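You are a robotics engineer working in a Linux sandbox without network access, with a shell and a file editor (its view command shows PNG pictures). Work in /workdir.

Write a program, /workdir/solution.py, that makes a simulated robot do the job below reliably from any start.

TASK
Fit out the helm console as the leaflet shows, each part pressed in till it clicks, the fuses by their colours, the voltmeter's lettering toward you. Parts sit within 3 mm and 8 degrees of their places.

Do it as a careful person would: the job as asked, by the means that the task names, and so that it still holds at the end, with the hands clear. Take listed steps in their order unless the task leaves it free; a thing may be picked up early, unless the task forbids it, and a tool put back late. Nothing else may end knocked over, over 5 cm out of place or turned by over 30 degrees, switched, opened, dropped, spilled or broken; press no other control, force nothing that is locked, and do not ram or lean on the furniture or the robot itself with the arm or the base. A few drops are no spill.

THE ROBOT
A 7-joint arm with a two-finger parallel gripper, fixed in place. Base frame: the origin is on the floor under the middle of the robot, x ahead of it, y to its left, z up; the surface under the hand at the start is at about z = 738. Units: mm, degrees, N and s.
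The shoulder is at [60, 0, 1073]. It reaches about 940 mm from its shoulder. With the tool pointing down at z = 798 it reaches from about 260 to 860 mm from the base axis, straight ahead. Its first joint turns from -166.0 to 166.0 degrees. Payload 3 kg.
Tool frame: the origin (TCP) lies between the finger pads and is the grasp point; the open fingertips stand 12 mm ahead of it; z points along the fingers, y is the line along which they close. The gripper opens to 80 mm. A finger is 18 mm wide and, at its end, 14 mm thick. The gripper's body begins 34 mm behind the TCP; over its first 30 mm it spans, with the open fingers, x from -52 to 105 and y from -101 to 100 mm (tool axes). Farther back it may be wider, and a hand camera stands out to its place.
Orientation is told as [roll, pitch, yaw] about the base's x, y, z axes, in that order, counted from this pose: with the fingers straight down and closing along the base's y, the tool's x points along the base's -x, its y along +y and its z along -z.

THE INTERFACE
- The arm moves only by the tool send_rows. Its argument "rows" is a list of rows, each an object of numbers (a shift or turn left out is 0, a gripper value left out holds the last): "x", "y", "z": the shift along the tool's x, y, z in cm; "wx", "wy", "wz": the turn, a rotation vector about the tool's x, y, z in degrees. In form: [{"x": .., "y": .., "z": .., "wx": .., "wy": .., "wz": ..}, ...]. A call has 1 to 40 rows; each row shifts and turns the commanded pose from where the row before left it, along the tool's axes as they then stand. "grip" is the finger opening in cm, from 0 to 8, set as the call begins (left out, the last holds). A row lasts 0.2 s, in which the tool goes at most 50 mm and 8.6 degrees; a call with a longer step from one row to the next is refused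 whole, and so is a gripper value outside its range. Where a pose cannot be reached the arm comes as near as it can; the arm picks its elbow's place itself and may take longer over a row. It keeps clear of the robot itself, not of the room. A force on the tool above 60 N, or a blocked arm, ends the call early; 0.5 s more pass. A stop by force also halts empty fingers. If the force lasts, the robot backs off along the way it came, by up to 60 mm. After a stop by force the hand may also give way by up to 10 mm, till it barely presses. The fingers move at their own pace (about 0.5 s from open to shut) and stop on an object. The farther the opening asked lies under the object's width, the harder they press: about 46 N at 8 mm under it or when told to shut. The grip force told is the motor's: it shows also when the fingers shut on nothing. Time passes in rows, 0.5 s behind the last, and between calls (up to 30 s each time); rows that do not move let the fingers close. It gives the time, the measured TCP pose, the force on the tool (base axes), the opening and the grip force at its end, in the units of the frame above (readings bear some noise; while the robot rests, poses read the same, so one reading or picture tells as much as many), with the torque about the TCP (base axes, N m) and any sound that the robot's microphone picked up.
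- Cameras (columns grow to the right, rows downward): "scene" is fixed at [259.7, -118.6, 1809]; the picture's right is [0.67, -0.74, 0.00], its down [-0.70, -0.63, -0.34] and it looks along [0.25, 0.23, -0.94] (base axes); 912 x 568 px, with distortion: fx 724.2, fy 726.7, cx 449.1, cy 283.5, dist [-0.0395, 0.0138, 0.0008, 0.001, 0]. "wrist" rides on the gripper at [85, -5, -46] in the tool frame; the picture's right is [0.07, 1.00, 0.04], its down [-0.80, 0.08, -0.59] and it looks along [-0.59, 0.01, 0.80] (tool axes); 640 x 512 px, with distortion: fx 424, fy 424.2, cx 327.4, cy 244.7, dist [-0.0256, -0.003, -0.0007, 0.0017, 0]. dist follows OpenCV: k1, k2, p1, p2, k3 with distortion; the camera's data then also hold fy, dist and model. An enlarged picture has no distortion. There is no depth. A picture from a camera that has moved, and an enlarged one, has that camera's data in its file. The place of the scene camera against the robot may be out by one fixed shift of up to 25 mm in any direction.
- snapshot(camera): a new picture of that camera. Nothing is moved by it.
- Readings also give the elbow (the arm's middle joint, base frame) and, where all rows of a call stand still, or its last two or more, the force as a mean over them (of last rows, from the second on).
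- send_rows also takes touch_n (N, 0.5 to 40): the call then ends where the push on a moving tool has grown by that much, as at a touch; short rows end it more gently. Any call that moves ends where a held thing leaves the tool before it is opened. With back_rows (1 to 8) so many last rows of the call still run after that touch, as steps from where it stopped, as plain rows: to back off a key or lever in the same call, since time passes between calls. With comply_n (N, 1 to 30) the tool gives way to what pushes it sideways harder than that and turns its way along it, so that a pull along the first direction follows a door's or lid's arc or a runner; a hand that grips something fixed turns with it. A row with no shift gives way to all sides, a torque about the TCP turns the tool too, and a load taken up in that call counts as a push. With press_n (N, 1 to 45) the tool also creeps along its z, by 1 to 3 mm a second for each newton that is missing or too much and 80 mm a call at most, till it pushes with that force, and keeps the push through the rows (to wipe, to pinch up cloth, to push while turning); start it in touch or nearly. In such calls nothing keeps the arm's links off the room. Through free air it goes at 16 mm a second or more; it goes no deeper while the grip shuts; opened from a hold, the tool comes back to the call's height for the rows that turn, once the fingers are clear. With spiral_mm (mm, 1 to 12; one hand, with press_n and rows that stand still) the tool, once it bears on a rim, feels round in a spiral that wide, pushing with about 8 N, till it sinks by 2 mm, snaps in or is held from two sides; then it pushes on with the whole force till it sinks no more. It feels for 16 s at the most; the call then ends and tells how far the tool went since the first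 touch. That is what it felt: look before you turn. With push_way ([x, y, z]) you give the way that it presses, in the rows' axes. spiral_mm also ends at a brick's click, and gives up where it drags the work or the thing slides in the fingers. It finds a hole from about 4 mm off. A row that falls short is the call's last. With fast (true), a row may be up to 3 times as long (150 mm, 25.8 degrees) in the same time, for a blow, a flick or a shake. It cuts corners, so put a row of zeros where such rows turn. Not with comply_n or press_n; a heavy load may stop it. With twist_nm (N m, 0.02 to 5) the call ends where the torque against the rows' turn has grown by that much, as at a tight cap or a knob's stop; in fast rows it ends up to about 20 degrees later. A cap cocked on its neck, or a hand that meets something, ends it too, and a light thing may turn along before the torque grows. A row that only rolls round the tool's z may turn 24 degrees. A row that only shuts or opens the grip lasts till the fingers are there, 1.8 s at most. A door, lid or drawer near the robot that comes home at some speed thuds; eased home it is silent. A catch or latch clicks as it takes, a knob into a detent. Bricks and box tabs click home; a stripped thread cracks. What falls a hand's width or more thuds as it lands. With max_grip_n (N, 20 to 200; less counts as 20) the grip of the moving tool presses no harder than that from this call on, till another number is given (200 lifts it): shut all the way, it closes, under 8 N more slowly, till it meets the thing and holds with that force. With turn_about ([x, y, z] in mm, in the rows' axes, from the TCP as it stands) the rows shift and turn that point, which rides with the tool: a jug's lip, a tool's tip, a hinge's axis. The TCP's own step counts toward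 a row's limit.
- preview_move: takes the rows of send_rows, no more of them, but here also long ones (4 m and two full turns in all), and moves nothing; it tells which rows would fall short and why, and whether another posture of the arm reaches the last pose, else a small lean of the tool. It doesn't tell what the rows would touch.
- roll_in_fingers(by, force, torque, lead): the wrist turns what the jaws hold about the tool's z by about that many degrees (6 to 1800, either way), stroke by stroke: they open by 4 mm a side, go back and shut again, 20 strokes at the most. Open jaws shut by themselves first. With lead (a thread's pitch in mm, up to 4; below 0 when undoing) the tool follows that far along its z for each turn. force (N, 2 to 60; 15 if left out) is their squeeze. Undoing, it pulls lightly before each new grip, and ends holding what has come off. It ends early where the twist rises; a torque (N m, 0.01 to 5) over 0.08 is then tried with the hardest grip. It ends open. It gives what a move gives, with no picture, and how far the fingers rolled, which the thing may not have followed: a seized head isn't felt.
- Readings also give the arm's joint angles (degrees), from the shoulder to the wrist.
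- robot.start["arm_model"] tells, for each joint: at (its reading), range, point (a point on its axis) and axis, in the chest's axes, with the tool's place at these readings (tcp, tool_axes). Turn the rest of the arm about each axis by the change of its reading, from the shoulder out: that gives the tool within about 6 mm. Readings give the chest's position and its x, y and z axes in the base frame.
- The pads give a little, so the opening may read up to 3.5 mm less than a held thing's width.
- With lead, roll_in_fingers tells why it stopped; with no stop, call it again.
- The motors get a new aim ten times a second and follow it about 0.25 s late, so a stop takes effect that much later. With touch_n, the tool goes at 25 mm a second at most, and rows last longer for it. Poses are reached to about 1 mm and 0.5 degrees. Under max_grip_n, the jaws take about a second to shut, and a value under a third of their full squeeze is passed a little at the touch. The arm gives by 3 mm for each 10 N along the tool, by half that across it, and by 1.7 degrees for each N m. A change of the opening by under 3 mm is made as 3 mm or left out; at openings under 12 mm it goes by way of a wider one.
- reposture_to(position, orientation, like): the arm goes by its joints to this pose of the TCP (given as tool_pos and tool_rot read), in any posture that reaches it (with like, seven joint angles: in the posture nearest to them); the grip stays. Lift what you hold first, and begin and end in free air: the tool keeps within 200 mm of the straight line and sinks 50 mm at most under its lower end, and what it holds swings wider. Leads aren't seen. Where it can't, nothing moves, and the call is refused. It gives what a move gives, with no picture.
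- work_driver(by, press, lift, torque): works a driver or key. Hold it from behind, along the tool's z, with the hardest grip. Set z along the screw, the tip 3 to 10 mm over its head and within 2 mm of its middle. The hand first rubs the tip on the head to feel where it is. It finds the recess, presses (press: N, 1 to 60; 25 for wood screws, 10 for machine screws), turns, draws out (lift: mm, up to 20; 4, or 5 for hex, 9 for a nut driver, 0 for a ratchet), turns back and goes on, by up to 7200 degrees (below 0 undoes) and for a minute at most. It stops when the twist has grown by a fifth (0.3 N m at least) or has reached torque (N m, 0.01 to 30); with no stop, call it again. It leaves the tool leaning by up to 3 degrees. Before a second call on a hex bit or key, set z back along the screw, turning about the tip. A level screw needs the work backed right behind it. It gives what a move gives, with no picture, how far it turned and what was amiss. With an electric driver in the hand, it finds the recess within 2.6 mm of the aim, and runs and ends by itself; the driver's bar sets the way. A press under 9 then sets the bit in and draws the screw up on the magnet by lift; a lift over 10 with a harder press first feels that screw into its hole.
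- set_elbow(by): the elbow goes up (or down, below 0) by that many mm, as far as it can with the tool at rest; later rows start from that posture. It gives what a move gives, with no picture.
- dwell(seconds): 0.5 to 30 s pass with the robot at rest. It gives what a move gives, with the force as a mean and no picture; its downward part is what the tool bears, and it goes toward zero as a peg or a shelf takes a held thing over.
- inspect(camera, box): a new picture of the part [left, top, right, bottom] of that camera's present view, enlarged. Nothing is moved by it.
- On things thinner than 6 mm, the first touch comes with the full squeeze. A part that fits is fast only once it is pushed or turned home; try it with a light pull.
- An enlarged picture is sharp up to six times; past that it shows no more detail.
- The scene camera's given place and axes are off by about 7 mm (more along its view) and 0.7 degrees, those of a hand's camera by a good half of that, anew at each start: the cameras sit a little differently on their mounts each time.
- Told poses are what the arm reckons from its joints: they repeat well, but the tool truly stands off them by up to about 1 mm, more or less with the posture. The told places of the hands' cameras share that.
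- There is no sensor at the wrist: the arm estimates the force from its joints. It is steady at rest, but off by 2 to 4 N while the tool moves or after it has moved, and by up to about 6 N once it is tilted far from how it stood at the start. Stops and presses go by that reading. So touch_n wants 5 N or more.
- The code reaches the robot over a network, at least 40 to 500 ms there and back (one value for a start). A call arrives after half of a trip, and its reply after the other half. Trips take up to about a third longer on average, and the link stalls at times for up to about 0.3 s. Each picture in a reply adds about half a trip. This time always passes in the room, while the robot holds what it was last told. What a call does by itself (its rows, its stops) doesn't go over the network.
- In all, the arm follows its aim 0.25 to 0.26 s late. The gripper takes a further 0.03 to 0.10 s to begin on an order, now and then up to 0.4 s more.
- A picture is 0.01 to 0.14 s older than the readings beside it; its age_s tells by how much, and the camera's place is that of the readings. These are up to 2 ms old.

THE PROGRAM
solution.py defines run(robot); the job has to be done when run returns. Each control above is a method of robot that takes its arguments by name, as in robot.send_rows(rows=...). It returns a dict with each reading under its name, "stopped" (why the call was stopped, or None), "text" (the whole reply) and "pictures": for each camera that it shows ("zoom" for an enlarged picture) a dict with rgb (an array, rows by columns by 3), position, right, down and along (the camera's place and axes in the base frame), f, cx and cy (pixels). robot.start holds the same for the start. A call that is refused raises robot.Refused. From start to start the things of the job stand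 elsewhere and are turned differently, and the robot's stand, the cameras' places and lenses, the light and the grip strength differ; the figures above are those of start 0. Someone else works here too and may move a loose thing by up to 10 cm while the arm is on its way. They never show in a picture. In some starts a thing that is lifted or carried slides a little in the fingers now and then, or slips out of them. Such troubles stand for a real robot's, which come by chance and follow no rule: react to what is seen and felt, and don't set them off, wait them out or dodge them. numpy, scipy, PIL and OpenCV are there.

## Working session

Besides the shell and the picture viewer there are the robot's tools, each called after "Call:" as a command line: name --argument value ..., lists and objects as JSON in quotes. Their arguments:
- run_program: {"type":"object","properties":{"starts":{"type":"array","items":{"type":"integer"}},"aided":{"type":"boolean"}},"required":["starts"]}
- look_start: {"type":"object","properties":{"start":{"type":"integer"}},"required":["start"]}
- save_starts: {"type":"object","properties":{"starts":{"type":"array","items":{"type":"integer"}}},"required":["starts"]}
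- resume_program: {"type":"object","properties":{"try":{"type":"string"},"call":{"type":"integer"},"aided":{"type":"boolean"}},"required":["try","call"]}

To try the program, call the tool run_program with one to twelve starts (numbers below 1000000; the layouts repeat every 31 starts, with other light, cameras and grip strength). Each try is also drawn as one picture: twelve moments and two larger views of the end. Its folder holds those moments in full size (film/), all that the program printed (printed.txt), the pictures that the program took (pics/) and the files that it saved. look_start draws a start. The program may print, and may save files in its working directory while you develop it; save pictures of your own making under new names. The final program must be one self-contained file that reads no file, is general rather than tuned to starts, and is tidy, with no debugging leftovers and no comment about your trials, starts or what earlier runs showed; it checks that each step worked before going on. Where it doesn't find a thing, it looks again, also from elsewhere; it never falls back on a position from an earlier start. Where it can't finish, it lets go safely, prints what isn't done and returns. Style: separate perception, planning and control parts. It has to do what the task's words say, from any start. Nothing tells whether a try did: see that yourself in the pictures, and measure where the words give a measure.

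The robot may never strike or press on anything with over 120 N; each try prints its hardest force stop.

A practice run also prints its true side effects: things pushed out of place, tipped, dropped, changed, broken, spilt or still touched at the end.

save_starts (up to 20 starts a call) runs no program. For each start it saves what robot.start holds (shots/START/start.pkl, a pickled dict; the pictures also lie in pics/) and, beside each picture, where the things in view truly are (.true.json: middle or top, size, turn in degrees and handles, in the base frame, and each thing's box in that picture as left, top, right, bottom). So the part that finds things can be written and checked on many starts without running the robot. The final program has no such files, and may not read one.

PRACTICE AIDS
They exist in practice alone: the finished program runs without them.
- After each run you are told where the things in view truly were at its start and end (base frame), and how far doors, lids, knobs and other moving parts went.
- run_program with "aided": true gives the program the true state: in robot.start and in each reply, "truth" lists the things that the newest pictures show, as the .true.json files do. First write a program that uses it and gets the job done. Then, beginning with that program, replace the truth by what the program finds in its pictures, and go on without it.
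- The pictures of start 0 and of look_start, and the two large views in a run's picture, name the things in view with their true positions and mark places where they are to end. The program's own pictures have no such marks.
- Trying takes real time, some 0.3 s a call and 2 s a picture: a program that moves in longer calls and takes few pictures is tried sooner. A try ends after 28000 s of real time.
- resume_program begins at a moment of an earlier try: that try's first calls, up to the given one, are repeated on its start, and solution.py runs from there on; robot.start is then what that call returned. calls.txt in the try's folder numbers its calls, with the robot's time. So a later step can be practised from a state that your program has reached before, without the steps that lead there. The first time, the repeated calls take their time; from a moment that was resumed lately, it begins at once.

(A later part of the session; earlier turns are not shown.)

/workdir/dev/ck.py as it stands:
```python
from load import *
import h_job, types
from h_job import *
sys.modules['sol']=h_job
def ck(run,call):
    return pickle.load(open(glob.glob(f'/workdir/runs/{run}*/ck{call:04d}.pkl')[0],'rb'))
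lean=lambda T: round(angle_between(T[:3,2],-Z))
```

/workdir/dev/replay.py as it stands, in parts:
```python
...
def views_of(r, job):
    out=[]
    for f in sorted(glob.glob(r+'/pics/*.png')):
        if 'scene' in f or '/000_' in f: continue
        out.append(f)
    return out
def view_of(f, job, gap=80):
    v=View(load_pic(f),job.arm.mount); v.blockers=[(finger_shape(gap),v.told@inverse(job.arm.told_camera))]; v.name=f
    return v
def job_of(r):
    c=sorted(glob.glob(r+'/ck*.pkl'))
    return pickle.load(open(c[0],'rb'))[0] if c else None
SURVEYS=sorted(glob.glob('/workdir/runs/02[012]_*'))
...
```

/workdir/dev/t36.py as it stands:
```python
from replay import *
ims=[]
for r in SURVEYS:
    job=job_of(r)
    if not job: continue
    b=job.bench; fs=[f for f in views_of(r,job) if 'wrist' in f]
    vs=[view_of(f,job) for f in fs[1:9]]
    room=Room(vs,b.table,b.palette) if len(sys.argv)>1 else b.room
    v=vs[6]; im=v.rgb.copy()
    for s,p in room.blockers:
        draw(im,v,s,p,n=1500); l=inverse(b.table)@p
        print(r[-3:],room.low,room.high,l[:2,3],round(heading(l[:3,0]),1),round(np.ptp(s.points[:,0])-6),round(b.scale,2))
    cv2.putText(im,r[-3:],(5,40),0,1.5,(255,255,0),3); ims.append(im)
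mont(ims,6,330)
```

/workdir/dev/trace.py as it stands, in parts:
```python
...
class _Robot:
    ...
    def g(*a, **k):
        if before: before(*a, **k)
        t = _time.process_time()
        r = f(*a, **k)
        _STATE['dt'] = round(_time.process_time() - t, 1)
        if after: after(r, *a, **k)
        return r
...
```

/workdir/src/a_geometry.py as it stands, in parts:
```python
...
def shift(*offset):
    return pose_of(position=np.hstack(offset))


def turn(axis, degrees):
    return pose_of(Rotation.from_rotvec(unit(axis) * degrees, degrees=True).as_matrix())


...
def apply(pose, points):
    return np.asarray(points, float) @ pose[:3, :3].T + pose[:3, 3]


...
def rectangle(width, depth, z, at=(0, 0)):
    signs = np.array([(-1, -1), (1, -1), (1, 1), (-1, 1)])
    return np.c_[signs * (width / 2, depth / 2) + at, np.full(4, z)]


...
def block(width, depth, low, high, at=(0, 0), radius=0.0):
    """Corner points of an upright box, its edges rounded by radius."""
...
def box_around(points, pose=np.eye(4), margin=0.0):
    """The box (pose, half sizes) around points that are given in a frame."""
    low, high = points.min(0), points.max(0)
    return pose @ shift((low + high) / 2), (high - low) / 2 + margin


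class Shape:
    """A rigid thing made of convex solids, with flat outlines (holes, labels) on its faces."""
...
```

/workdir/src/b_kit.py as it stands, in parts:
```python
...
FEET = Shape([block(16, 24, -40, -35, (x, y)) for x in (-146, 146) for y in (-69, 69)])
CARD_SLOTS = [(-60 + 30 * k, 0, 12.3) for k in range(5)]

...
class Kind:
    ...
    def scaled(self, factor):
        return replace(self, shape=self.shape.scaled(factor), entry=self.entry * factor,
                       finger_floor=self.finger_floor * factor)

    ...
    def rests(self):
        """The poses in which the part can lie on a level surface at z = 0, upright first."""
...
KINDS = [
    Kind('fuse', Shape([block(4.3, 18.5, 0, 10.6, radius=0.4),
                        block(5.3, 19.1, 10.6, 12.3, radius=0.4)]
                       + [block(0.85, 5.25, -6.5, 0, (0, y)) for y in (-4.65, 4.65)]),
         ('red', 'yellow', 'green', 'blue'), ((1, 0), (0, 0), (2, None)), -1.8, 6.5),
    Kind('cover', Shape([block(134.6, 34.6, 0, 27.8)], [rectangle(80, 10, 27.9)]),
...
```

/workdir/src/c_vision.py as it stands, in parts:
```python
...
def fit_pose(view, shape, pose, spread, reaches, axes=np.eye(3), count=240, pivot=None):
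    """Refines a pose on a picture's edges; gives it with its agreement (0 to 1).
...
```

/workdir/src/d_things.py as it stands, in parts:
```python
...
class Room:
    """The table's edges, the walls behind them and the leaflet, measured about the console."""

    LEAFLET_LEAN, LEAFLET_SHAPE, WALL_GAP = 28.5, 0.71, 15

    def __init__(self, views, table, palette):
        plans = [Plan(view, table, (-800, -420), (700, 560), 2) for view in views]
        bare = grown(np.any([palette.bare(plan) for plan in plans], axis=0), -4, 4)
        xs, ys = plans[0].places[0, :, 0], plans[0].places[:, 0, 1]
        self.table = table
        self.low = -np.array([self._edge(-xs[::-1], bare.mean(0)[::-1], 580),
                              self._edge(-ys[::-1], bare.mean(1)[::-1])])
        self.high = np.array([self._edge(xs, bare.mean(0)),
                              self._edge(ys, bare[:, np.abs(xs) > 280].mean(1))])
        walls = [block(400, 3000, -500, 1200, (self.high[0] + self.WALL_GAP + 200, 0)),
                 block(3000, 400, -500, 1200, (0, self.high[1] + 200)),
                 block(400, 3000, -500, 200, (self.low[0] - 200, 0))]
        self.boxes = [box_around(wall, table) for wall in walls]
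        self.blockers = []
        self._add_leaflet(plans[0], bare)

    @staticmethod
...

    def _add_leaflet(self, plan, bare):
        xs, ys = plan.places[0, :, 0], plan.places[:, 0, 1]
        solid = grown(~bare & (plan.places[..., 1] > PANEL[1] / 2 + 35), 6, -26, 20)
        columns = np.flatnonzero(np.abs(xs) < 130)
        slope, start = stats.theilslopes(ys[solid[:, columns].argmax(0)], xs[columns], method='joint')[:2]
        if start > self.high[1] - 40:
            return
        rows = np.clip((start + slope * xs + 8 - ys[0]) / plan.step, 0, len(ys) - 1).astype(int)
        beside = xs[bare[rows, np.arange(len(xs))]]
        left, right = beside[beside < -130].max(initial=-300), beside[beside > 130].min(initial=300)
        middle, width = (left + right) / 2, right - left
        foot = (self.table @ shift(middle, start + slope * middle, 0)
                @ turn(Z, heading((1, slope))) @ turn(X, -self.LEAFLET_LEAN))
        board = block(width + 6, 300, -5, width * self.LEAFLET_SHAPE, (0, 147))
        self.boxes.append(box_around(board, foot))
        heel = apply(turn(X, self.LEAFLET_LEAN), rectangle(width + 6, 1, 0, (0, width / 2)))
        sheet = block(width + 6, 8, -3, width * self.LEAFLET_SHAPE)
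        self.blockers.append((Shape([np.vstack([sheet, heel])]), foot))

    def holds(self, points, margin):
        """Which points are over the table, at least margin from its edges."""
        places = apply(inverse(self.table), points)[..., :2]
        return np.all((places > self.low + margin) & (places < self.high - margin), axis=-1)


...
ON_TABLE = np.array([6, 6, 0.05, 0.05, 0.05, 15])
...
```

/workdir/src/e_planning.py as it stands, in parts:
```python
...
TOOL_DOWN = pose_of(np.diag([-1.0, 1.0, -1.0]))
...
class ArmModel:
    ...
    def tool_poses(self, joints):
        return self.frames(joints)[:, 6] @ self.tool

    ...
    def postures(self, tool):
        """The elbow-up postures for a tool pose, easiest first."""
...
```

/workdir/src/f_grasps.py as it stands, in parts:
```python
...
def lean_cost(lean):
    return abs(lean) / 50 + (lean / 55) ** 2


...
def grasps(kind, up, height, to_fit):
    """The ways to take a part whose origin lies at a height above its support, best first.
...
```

View /tmp/m.png

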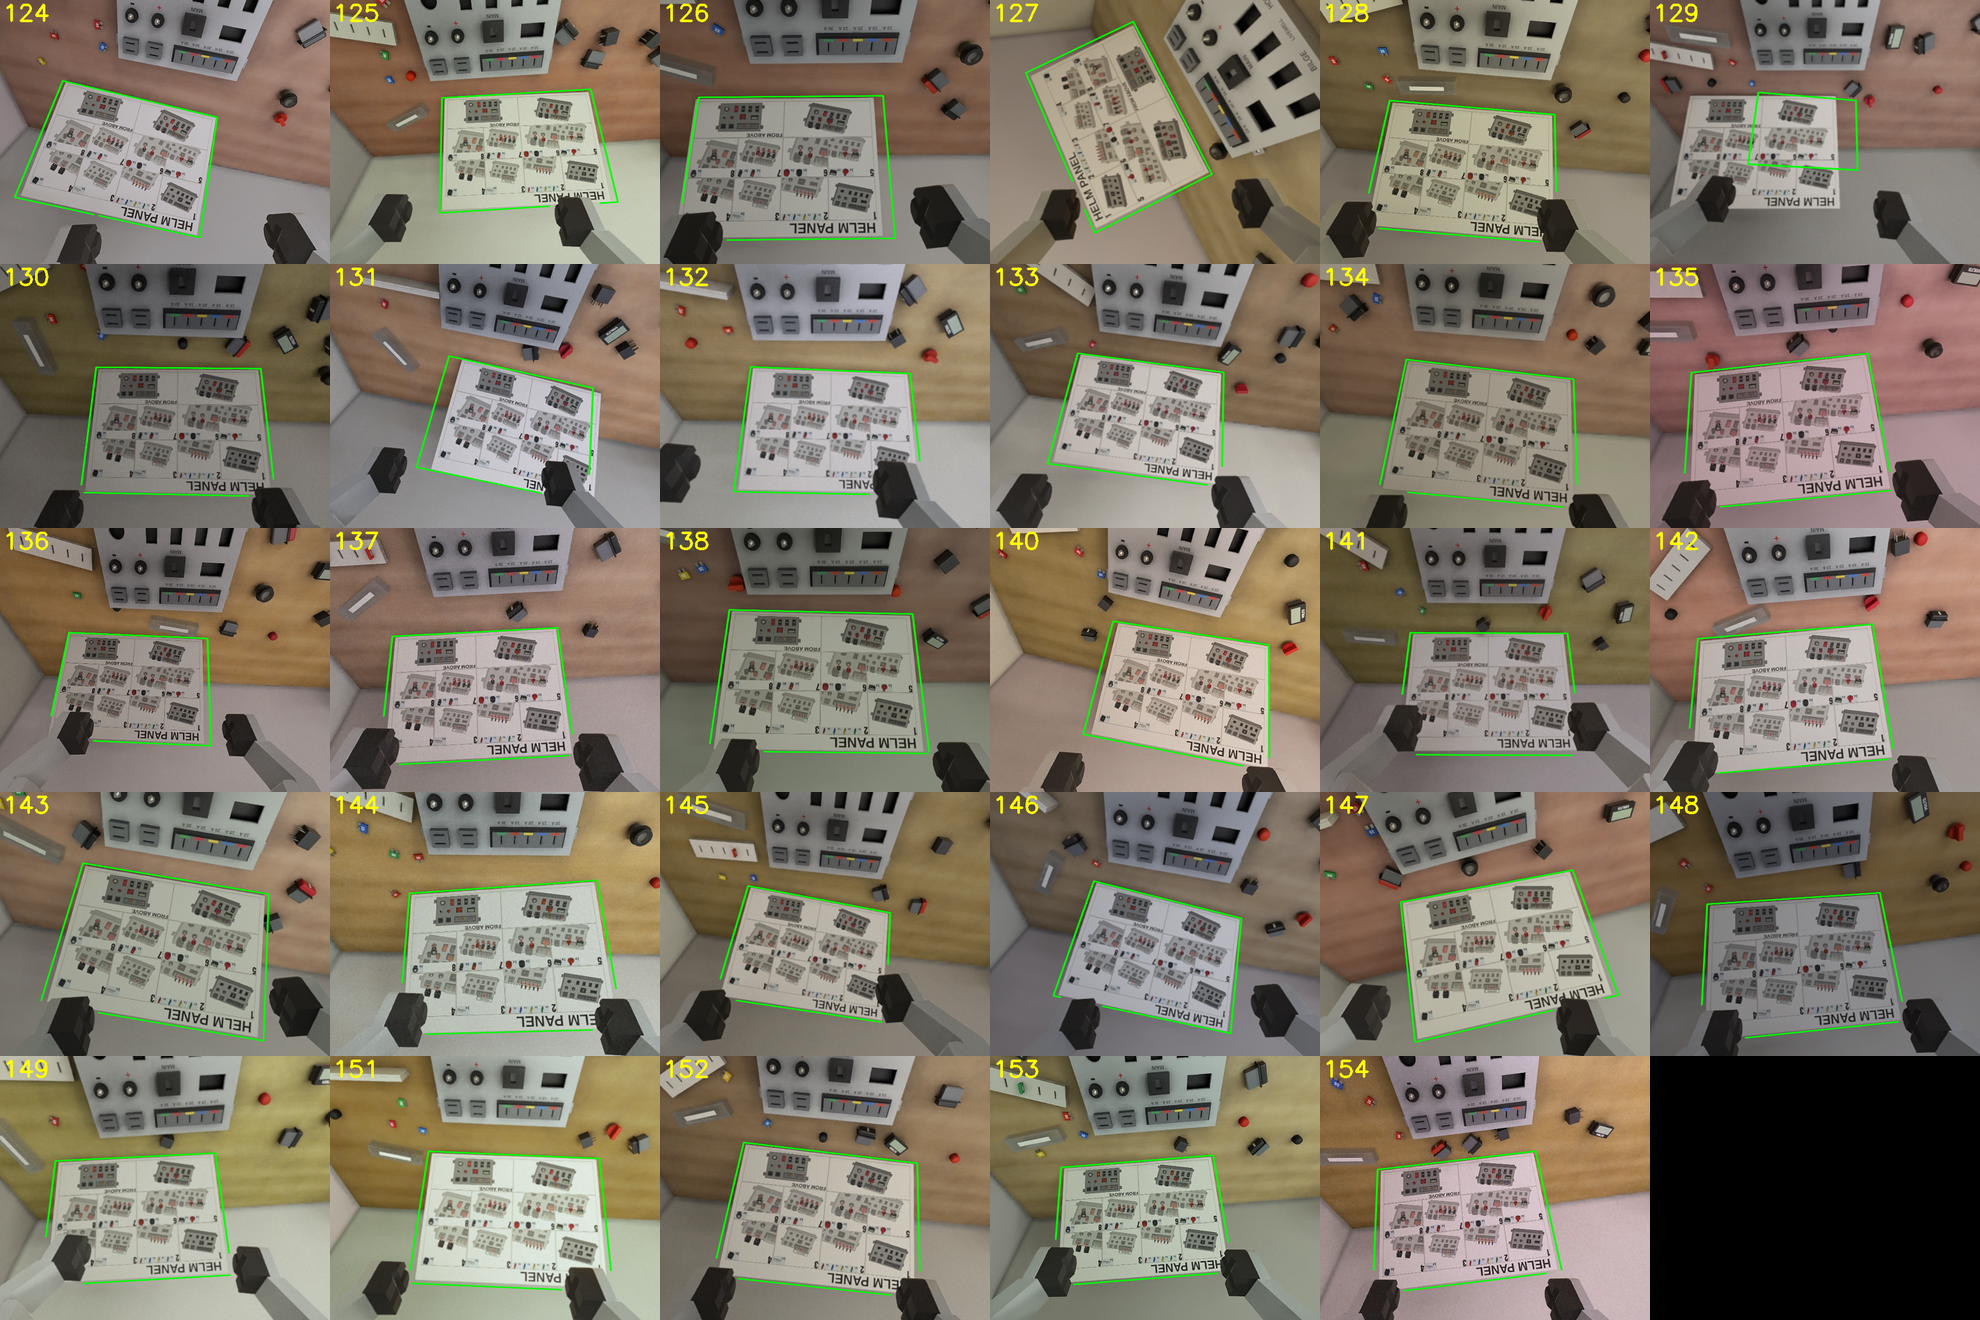

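```bash
cd /workdir/dev; cat > t37.py <<'EOT'
from replay import *
res={}
for r in SURVEYS:
    if r[-3:] not in ('124','138','144','147','149','153','154','133','146'): continue
    job=job_of(r); b=job.bench; fs=[f for f in views_of(r,job) if 'wrist' in f]
    v=view_of(fs[7],job); p0=b.room.blockers[0][1]
    for w,h,le in itertools.product((420,424,428,432),(296,300,304,308,312),(-3,-1.5,0,1.5,3)):
        s=Shape([block(w,2,0,h)])
        p,a=fit_pose(v,s,p0@turn(X,le),ON_TABLE,(10,7,5,3,2))
        res.setdefault((w,h,28.5-le),[]).append(a)
for k in sorted(res,key=lambda k:-np.mean(res[k]))[:8]: print(k,np.array(res[k]))
EOT
python3 t37.py
```

```text
(424, 304, 30.0) [0.97 0.99 0.98 0.97 0.92 0.98 0.99 0.98 0.97]
(428, 304, 31.5) [0.77 0.78 0.79 0.82 0.73 0.8  0.85 0.85 0.85]
(420, 304, 30.0) [0.75 0.82 0.77 0.79 0.82 0.76 0.84 0.82 0.78]
(428, 304, 30.0) [0.75 0.81 0.75 0.8  0.82 0.76 0.82 0.81 0.77]
(420, 304, 31.5) [0.72 0.77 0.8  0.82 0.72 0.79 0.79 0.87 0.82]
(432, 304, 30.0) [0.75 0.8  0.75 0.8  0.76 0.76 0.83 0.81 0.79]
(424, 296, 30.0) [0.76 0.75 0.79 0.78 0.74 0.77 0.8  0.78 0.8 ]
(424, 300, 30.0) [0.73 0.74 0.75 0.72 0.76 0.76 0.75 0.73 0.74]
```

```bash
cd /workdir && python3 - <<'EOT'
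p='src/d_things.py'; s=open(p).read()
old=s[s.index('    def _add_leaflet('):s.index('    def holds(self, points')]
new='''    def _find_leaflet(self, views):
        view = max(views, key=lambda v: v.pose[:3, 2] @ self.table[:3, 1])
        fits = [fit_pose(view, LEAFLET, self.table @ shift(x, y, 0), (30, 30, 0, 0, 0, 10),
                         (20, 14, 10, 7, 5, 3, 2))
                for x in range(-200, 201, 25) for y in range(140, int(self.high[1]) - 130, 30)]
        return max(fits, key=lambda fit: fit[1])[0]

'''
s=s.replace(old,new)
s=s.replace("    LEAFLET_LEAN, LEAFLET_SHAPE, WALL_GAP = 28.5, 0.71, 15\n","    WALL_GAP = 15\n")
s=s.replace('''        self.boxes = [box_around(wall, table) for wall in walls]
        self.blockers = []
        self._add_leaflet(plans[0], bare)
''','''        leaflet, (width, height) = self._find_leaflet(views), LEAFLET_SIZE
        self.boxes = [box_around(wall, table) for wall in walls] + [
            box_around(block(width, 300, 0, height, (0, 149)), leaflet @ LEAFLET_LEAN, 3)]
        stand = [apply(LEAFLET_LEAN, block(width + 10, 8, -3, height + 4)),
                 rectangle(width + 10, 1, 0, (0, 0.6 * height))]
        self.blockers = [(Shape([np.vstack(stand)]), leaflet)]
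''')
open(p,'w').write(s)
p='src/b_kit.py'; s=open(p).read()
s=s.replace('''CARD_SLOTS =''','''LEAFLET_SIZE, LEAFLET_LEAN = (424, 304), turn(X, -30)
LEAFLET = Shape([apply(LEAFLET_LEAN, block(LEAFLET_SIZE[0], 2, 0, LEAFLET_SIZE[1]))])
CARD_SLOTS =''')
open(p,'w').write(s)
EOT
cd dev; sed -i 's/round(b.scale,2))/round(b.scale,2),round(EdgeMatch(v,LEAFLET,p,0.6,240).agreement(0.25),2))/' t36.py; python3 t36.py new | cut -d']' -f3- | tr '\n' ';'
```

```text
 [ 77.36 221.65] -3.2 428 0.95 0.96; [-80.77 187.36] -1.9 428 1.04 0.88; [ 98.74 217.82] -0.2 428 1.05 0.99; [ 65.13 231.33] -2.9 428 0.98 0.81; [ 25.56 223.7 ] 0.3 428 1.01 0.98; [138.92 192.36] -0.5 428 0.94 0.93; [-18.68 228.47] 1.8 428 1.08 0.97; [-116.3   216.54] -3.8 428 1.0 0.99; [-30.86 218.1 ] -2.4 428 1.05 0.96; [ 17.24 212.89] -0.5 428 1.07 0.99; [-33.37 212.13] -2.5 428 0.98 0.95; [ 69.35 205.39] 2.2 428 1.0 0.98; [ 92.84 218.86] -0.2 428 1.03 0.99; [ 65.07 223.71] 0.1 428 0.97 0.98; [ -4.57 175.54] -1.8 428 1.05 0.98; [-92.67 184.73] 5.2 428 0.97 0.98; [  0.43 209.25] 0.5 428 0.98 0.82; [ 79.96 199.74] 0.8 428 0.97 0.97; [  1.04 186.6 ] 0.2 428 1.06 0.95; [ -3.01 197.46] 5.5 428 0.96 0.97; [  5.07 209.79] -5.6 428 0.99 0.97; [-16.69 213.07] -5.3 428 1.03 0.92; [-26.68 210.85] -5.8 428 1.0 0.98; [ 24.99 198.02] -5.3 428 0.98 0.99; [ 81.04 193.27] -1.0 428 1.06 0.99; [-29.81 198.96] 0.3 428 0.93 0.93; [-12.1  207.05] -1.4 428 0.94 0.98; [ 56.96 215.57] -0.1 428 1.0 0.98; [ 53.4  199.19] -0.6 428 0.98 0.97;
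```

```bash
cd /workdir/dev; cat > t38.py <<'EOT'
from replay import *
for s in (0.92,1.0,1.08):
    k=KINDS[0].scaled(s)
    for rest in k.rests[1:]:
        G=grasps(k,rest[2,:3],rest[2,3],True)
        print(s,rest[2,:3],sorted({(round(g.width),lean(rest@g.tool),lean(g.tool),round(float(0.8-(g.cost-lean_cost(lean(rest@g.tool)))/2),2)) for g in G if lean(g.tool)<80}))
job=job_of(SURVEYS[0]); m=job.arm.model
for r,h in ((400,150),(450,150),(400,330),(330,330)):
    print(r,h,m.postures(shift(60+r,0,738+h)@TOOL_DOWN)[0])
print(m.tool_poses([0,0,0,110,0,70,0])[0][:3,3])
EOT
python3 t38.py
```

```text
0.92 [-1.    0.    0.05] [(17, 10, 77, 0.51)]
0.92 [-0.  0. -1.] []
0.92 [0.   1.   0.03] [(4, 10, 78, 0.71), (4, 20, 68, 0.59), (4, 28, 60, 0.52), (4, 34, 54, 0.49), (4, 40, 48, 0.48), (4, 45, 43, 0.48), (4, 49, 39, 0.49), (4, 52, 36, 0.47), (4, 55, 33, 0.27)]
1.0 [-1.    0.    0.05] [(18, 10, 77, 0.58), (18, 49, 38, 0.28), (18, 52, 35, 0.3)]
1.0 [-0.  0. -1.] []
1.0 [0.   1.   0.03] [(4, 10, 78, 0.73), (4, 20, 68, 0.62), (4, 28, 60, 0.56), (4, 34, 54, 0.54), (4, 40, 48, 0.53), (4, 45, 43, 0.54), (4, 49, 39, 0.55), (4, 52, 36, 0.54), (4, 55, 33, 0.35)]
1.08 [1.   0.   0.05] [(20, 10, 77, 0.65), (20, 20, 67, 0.32), (20, 40, 47, 0.26), (20, 45, 42, 0.31), (20, 49, 38, 0.34), (20, 52, 35, 0.34)]
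1.08 [-0.  0. -1.] []
1.08 [0.   1.   0.03] [(5, 10, 78, 0.75), (5, 20, 68, 0.75), (5, 28, 60, 0.68), (5, 34, 54, 0.66), (5, 40, 48, 0.66), (5, 45, 43, 0.67), (5, 49, 39, 0.68), (5, 52, 36, 0.67), (5, 55, 33, 0.48), (5, 58, 30, 0.28)]
400 150 [ -0.67  -4.43   0.65 156.22   0.09  28.22  -0.08]
450 150 [ -0.84   2.64   0.79 147.03  -0.08  30.34   0.05]
400 330 [ -0.56 -25.64   0.48 145.33   0.23  60.32  -0.21]Traceback (most recent call last):
  File "/workdir/dev/t38.py", line 9, in <module>
    print(r,h,m.postures(shift(60+r,0,738+h)@TOOL_DOWN)[0])
              ~~~~~~~~~~~~~~~~~~~~~~~~~~~~~~~~~~~~~~~~~^^^
IndexError: index 0 is out of bounds for axis 0 with size 0
```

```bash
cd /workdir && wc -l src/* && cat src/a_geometry.py src/b_kit.py
```

```text
  181 src/a_geometry.py
  144 src/b_kit.py
  239 src/c_vision.py
  366 src/d_things.py
  282 src/e_planning.py
  209 src/f_grasps.py
  133 src/g_arm.py
  272 src/h_job.py
 1826 total
"""Fits out the helm console in the leaflet's order.

The file has five parts: geometry, the kit's shapes, perception, planning and control.
Lengths are in mm, angles in degrees; a pose is a 4 x 4 matrix in the base frame.
"""
import functools
import itertools
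from dataclasses import dataclass, replace

import cv2
import numpy as np
from scipy import ndimage, stats
from scipy.spatial import ConvexHull
from scipy.spatial.transform import Rotation

# ======================================================================================
# Geometry
# ======================================================================================

X, Y, Z = np.eye(3)


def unit(v):
    v = np.asarray(v, float)
    return v / np.maximum(np.linalg.norm(v, axis=-1, keepdims=True), 1e-12)


def pose_of(rotation=np.eye(3), position=(0, 0, 0)):
    pose = np.eye(4)
    pose[:3, :3], pose[:3, 3] = rotation, position
    return pose


def shift(*offset):
    return pose_of(position=np.hstack(offset))


def turn(axis, degrees):
    return pose_of(Rotation.from_rotvec(unit(axis) * degrees, degrees=True).as_matrix())


def twist(six):
    """The pose of a shift (first three numbers) and a rotation vector (last three)."""
    return pose_of(Rotation.from_rotvec(six[3:6], degrees=True).as_matrix(), six[:3])


def inverse(pose):
    return pose_of(pose[:3, :3].T, -pose[:3, :3].T @ pose[:3, 3])


def apply(pose, points):
    return np.asarray(points, float) @ pose[:3, :3].T + pose[:3, 3]


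def nudged(pose, six):
    """The pose shifted, and turned about its own origin, along the base axes."""
    return pose_of(twist(six)[:3, :3] @ pose[:3, :3], pose[:3, 3] + six[:3])


def difference(start, end):
    """The six numbers with which nudged() takes start to end."""
    spin = Rotation.from_matrix(end[:3, :3] @ start[:3, :3].T).as_rotvec(degrees=True)
    return np.hstack([end[:3, 3] - start[:3, 3], spin])


def apart(a, b):
    """Distance and angle between two poses."""
    six = difference(a, b)
    return np.linalg.norm(six[:3]), np.linalg.norm(six[3:])


def heading(v):
    return np.degrees(np.arctan2(v[1], v[0]))


def angle_between(a, b):
    return np.degrees(np.arccos(np.clip(unit(a) @ unit(b), -1, 1)))


def rectangle(width, depth, z, at=(0, 0)):
    signs = np.array([(-1, -1), (1, -1), (1, 1), (-1, 1)])
    return np.c_[signs * (width / 2, depth / 2) + at, np.full(4, z)]


def circle(diameter, z, at=(0, 0), corners=32):
    a = np.linspace(0, 2 * np.pi, corners, endpoint=False)
    return np.c_[np.c_[np.cos(a), np.sin(a)] * diameter / 2 + at, np.full(corners, z)]


def block(width, depth, low, high, at=(0, 0), radius=0.0):
    """Corner points of an upright box, its edges rounded by radius."""
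    core = np.vstack([rectangle(width - 2 * radius, depth - 2 * radius, z, at)
                      for z in (low + radius, high - radius)])
    if not radius:
        return core
    octant = unit([v for v in itertools.product(range(5), repeat=3)
                   if sum(v) == min(4, 1 + round(radius * 1.3))])
    outward = np.sign(core - core.mean(0))
    return (core[:, None] + radius * outward[:, None] * octant).reshape(-1, 3)


def barrel(*rings, at=(0, 0)):
    """Corner points of an upright round body, from (diameter, z) pairs."""
    return np.vstack([circle(diameter, z, at) for diameter, z in rings])


def box_around(points, pose=np.eye(4), margin=0.0):
    """The box (pose, half sizes) around points that are given in a frame."""
    low, high = points.min(0), points.max(0)
    return pose @ shift((low + high) / 2), (high - low) / 2 + margin


class Shape:
    """A rigid thing made of convex solids, with flat outlines (holes, labels) on its faces."""

    def __init__(self, solids, outlines=()):
        self.solids, self.outlines = list(solids), list(outlines)
        self.points = np.vstack(self.solids + self.outlines)
        self.planes, edges, normals, first = [], [], [], 0
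        for solid in self.solids:
            hull = ConvexHull(solid)
            self.planes.append(np.unique(hull.equations.round(5), axis=0))
            for face, neighbours in enumerate(hull.neighbors):
                for corner, other in enumerate(neighbours):
                    pair = hull.equations[[face, other], :3]
                    if face < other and pair[0] @ pair[1] < 0.9999:
                        edges.append(first + np.delete(hull.simplices[face], corner))
                        normals.append(pair)
            first += len(solid)
        for ring in self.outlines:
            normal = unit(np.cross(ring[1] - ring[0], ring[2] - ring[1]))
            edges += [(first + k, first + (k + 1) % len(ring)) for k in range(len(ring))]
            normals += [(normal, normal)] * len(ring)
            first += len(ring)
        self.edges, self.normals = np.array(edges), np.array(normals)
        bend = np.sum(self.normals[:, 0] * self.normals[:, 1], axis=1)
        self.sharp = (bend < 0.6) | (bend > 0.9999)
        self.low, self.high = self.points.min(0), self.points.max(0)
        self.middle = (self.low + self.high) / 2
        self.radius = np.linalg.norm(self.points - self.middle, axis=1).max()
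        self.balls = np.array([(*s.mean(0), np.linalg.norm(s - s.mean(0), axis=1).max())
                               for s in self.solids])

    def scaled(self, factor):
        return Shape([s * factor for s in self.solids], [o * factor for o in self.outlines])

    def hides(self, points, eye):
        """Which points this shape hides from the eye (all in the shape's frame)."""
        hidden = np.zeros(len(points), bool)
        if not len(points):
            return hidden
        middle = points.mean(0)
        span, off_ray = np.linalg.norm(points - middle, axis=1).max(), self.balls[:, :3] - middle
        off_ray -= np.outer(np.maximum(off_ray @ unit(eye - middle), 0), unit(eye - middle))
        for near in np.flatnonzero(np.linalg.norm(off_ray, axis=1) < span + self.balls[:, 3]):
            planes = self.planes[near]
            outside = points @ planes[:, :3].T + planes[:, 3] + 0.04
            rate = (eye - points) @ planes[:, :3].T + 1e-12
            crossing = -outside / rate
            enters = np.where(rate < 0, crossing, 0).max(1, initial=0)
            leaves = np.where(rate > 0, crossing, 1).min(1, initial=1)
            hidden |= enters < leaves
        return hidden

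    def seen_edges(self, eye, count):
        """Evenly spread samples of the edges seen from the eye: (edge number, share along it)."""
        a, b = self.points[self.edges.T]
        facing = np.einsum('eki,ei->ek', self.normals, eye - a) > 0
        shown = np.flatnonzero((facing[:, 0] != facing[:, 1]) | (self.sharp & facing[:, 0]))
        length = np.linalg.norm(np.cross(b[shown] - a[shown], unit(eye - a[shown])), axis=1)
        ends = np.cumsum(length)
        spots = (np.arange(count) + 0.5) / count * ends[-1]
        which = np.searchsorted(ends, spots)
        edge, share = shown[which], (ends[which] - spots) / length[which]
        clear = ~self.hides(self.edge_points(edge, share)[0], eye)
        return edge[clear], share[clear]

    def edge_points(self, edge, share):
        """Places and directions of edge samples."""
        a, b = self.points[self.edges[edge].T]
        return a + share[:, None] * (b - a), unit(b - a)
from a_geometry import *  # BUILD-DROP


# ======================================================================================
# The kit at its nominal size; its true scale is measured on the console
# ======================================================================================

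PANEL = (276, 196, 40)      # the console's frame: middle of the panel, x right, y back, z up
FUSE_BLOCK, MAIN_SWITCH, METER_HOLE, OUTLET_HOLE = (-52, 62), (-14, -2), (-92, 3), (97, -57)
FUSE_SLOTS = [(-100 + 24 * k, 62) for k in range(5)]
RELAY_SOCKETS = [(56, 62), (108, 62)]
POSTS = {'red': (56, 3), 'black': (108, 3)}
ROCKER_HOLES = [(-105 + 46 * k, -57) for k in range(4)]
COLOUR_MARKS = [rectangle(16, 4.1, 12.1, (x, 50.1)) for x, _ in FUSE_SLOTS]
CUT_OUTS = ([rectangle(21.8, 37.8, 0, at) for at in ROCKER_HOLES]
            + [rectangle(46.8, 27.2, 0, METER_HOLE), circle(30, 0, OUTLET_HOLE)])
CONSOLE = Shape(
    [block(*PANEL[:2], -PANEL[2], 0), block(40, 36, 0, 13, MAIN_SWITCH),
     block(138, 38, 0, 2.2, FUSE_BLOCK), block(128, 28, 2.2, 12, FUSE_BLOCK)]
    + [block(32, 32, 0, 12, at) for at in RELAY_SOCKETS]
    + [barrel((26, 0), (26, 6), at=at) for at in POSTS.values()]
    + [barrel((6, 6), (6, 20), (4, 21), at=at) for at in POSTS.values()],
    CUT_OUTS + COLOUR_MARKS)
FEET = Shape([block(16, 24, -40, -35, (x, y)) for x in (-146, 146) for y in (-69, 69)])
LEAFLET_SIZE, LEAFLET_LEAN = (424, 304), turn(X, -30)
LEAFLET = Shape([apply(LEAFLET_LEAN, block(LEAFLET_SIZE[0], 2, 0, LEAFLET_SIZE[1]))])
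CARD_SLOTS = [(-60 + 30 * k, 0, 12.3) for k in range(5)]


def spigot(width, depth, length, lead):
    """A box below z = 0 whose lower end is chamfered."""
    return np.vstack([block(width, depth, lead - length, 0),
                      rectangle(width - 3, depth - 3, -length)])


@dataclass(eq=False)
class Kind:
    """A kind of part. Its frame lies on its seat when it is fitted, with z up.

    holds: (axis along which the fingers close, solid that they take or None for the whole).
    finger_floor: how low the fingers may reach on the part while it is being fitted.
    entry: how far it travels from its first touch on the seat till it is home.
    spins: its turns about z that look the same (0 for a round part).
    soft: whether it squashes in a hard grip.
    """
    name: str
    shape: Shape
    colours: tuple
    holds: tuple = ()
    finger_floor: float = 0
    entry: float = 0
    spins: int = 2
    soft: bool = False

    def scaled(self, factor):
        return replace(self, shape=self.shape.scaled(factor), entry=self.entry * factor,
                       finger_floor=self.finger_floor * factor)

    def twins(self):
        count = self.spins or 12
        return [turn(Z, 360 * k / count) for k in range(count)]

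    @property
    def stands(self):
        """Whether its lower end is wide enough to stand on."""
        foot = self.shape.points[self.shape.points[:, 2] < self.shape.low[2] + 0.1]
        return np.ptp(foot[:, :2], axis=0).min() > 4

    def rests(self):
        """The poses in which the part can lie on a level surface at z = 0, upright first."""
        solids = self.shape.solids
        weight = np.average([(s.min(0) + s.max(0)) / 2 for s in solids], axis=0,
                            weights=[ConvexHull(s).volume for s in solids])
        points = np.vstack(solids) - weight
        planes = ConvexHull(points).equations
        downs = [-Z]
        for *down, offset in planes[np.argsort(-planes[:, 3])]:
            across = np.linalg.svd([down])[2][1:]
            feet = (points[points @ down + offset > -0.03] @ across.T).astype(np.float32)
            if cv2.pointPolygonTest(cv2.convexHull(feet), (0, 0), True) < 0.5 or -offset > 50:
                continue
            if not self.spins:
                down = np.array([np.hypot(*down[:2]), 0, down[2]])
            if all(angle_between(twin[:3, :3] @ down, known) > 20
                   for twin in self.twins() for known in downs):
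                downs.append(down)
        poses = [turn(np.cross(Z, d) if abs(d[2]) < 0.999 else Y, angle_between(d, -Z))
                 for d in downs]
        return [shift(-apply(p, self.shape.middle)[:2], -apply(p, self.shape.points)[:, 2].min())
                @ p for p in poses]


KINDS = [
    Kind('fuse', Shape([block(4.3, 18.5, 0, 10.6, radius=0.4),
                        block(5.3, 19.1, 10.6, 12.3, radius=0.4)]
                       + [block(0.85, 5.25, -6.5, 0, (0, y)) for y in (-4.65, 4.65)]),
         ('red', 'yellow', 'green', 'blue'), ((1, 0), (0, 0), (2, None)), -1.8, 6.5),
    Kind('cover', Shape([block(134.6, 34.6, 0, 27.8)], [rectangle(80, 10, 27.9)]),
         ('clear',), ((1, 0), (2, None)), 11, 9.8),
    Kind('relay', Shape([block(27.8, 27.8, 0, 24.8, radius=1.2)]
                        + [block(6.25, 0.85, -10.6, 0, (x, y)) for x in (-6, 6) for y in (-8, 8)]),
         ('black',), ((1, 0), (0, 0), (2, None)), 3, 10.6),
    Kind('switch grip', Shape([spigot(10, 16.4, 11.2, 2), barrel((32, 0), (32, 5)),
                               block(10, 31.7, 5, 21, radius=1.9)]),
         ('red',), ((0, 2), (1, 2), (2, None)), 6, 11.2),
    Kind('voltmeter', Shape([spigot(45, 26, 19, 2.4), block(49.7, 30.8, 0, 10.3, radius=1.2)],
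                            [rectangle(40, 17, 10.4, (0, 3.5))]),
         ('black',), ((1, 1), (0, 1), (2, None)), 1.2, 19, spins=1),
    Kind('boot', Shape([barrel((21, 0), (21, 13), (19.7, 16.6), (17.8, 18.5), (13, 20))]),
         ('red', 'black'), ((1, 0), (2, None)), 4, 15, spins=0, soft=True),
    Kind('rocker', Shape([spigot(20, 36, 25, 2.3), block(24, 45.8, 0, 2.5, radius=0.8),
                          block(20, 40, 2.5, 14, radius=3), block(11, 4, 14, 14.5)]),
         ('red', 'black'), ((1, 2), (0, 2), (1, 0), (0, 0), (2, None)), 3.2, 25),
    Kind('outlet', Shape([barrel((25.4, -26), (28.2, -23.6), (28.2, 0)), barrel((37, 0), (37, 3)),
                          barrel((32, 3), (32, 14))], [circle(21, 14)]),
         ('black',), ((1, 2), (2, None)), 3.8, 26, spins=0),
    Kind('fuse card', Shape([block(160, 44, 0, 12)]), ('white',)),
]


@dataclass(eq=False)
class Seat:
    """Where a part of some kind and colour belongs, in the console's frame."""
    kind: Kind
    colour: str
    place: np.ndarray

    def __str__(self):
        return f'{self.colour} {self.kind.name}'


def leaflet_steps(kinds, scale, fuse_colours):
    """The seats, step by step as the leaflet lists them."""
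    steps = [[('fuse', colour, at, 12) for colour, at in zip(fuse_colours, FUSE_SLOTS)][::-1],
             [('cover', 'clear', FUSE_BLOCK, 2.2)],
             [('relay', 'black', at, 12) for at in RELAY_SOCKETS],
             [('switch grip', 'red', MAIN_SWITCH, 13), ('voltmeter', 'black', METER_HOLE, 0)],
             [('boot', colour, at, 6) for colour, at in POSTS.items()],
             [('rocker', colour, at, 0)
              for colour, at in zip(('black', 'black', 'black', 'red'), ROCKER_HOLES)],
             [('outlet', 'black', OUTLET_HOLE, 0)]]
    return [[Seat(kinds[name], colour, scale * np.array([*at, z])) for name, colour, at, z in step]
            for step in steps]
```

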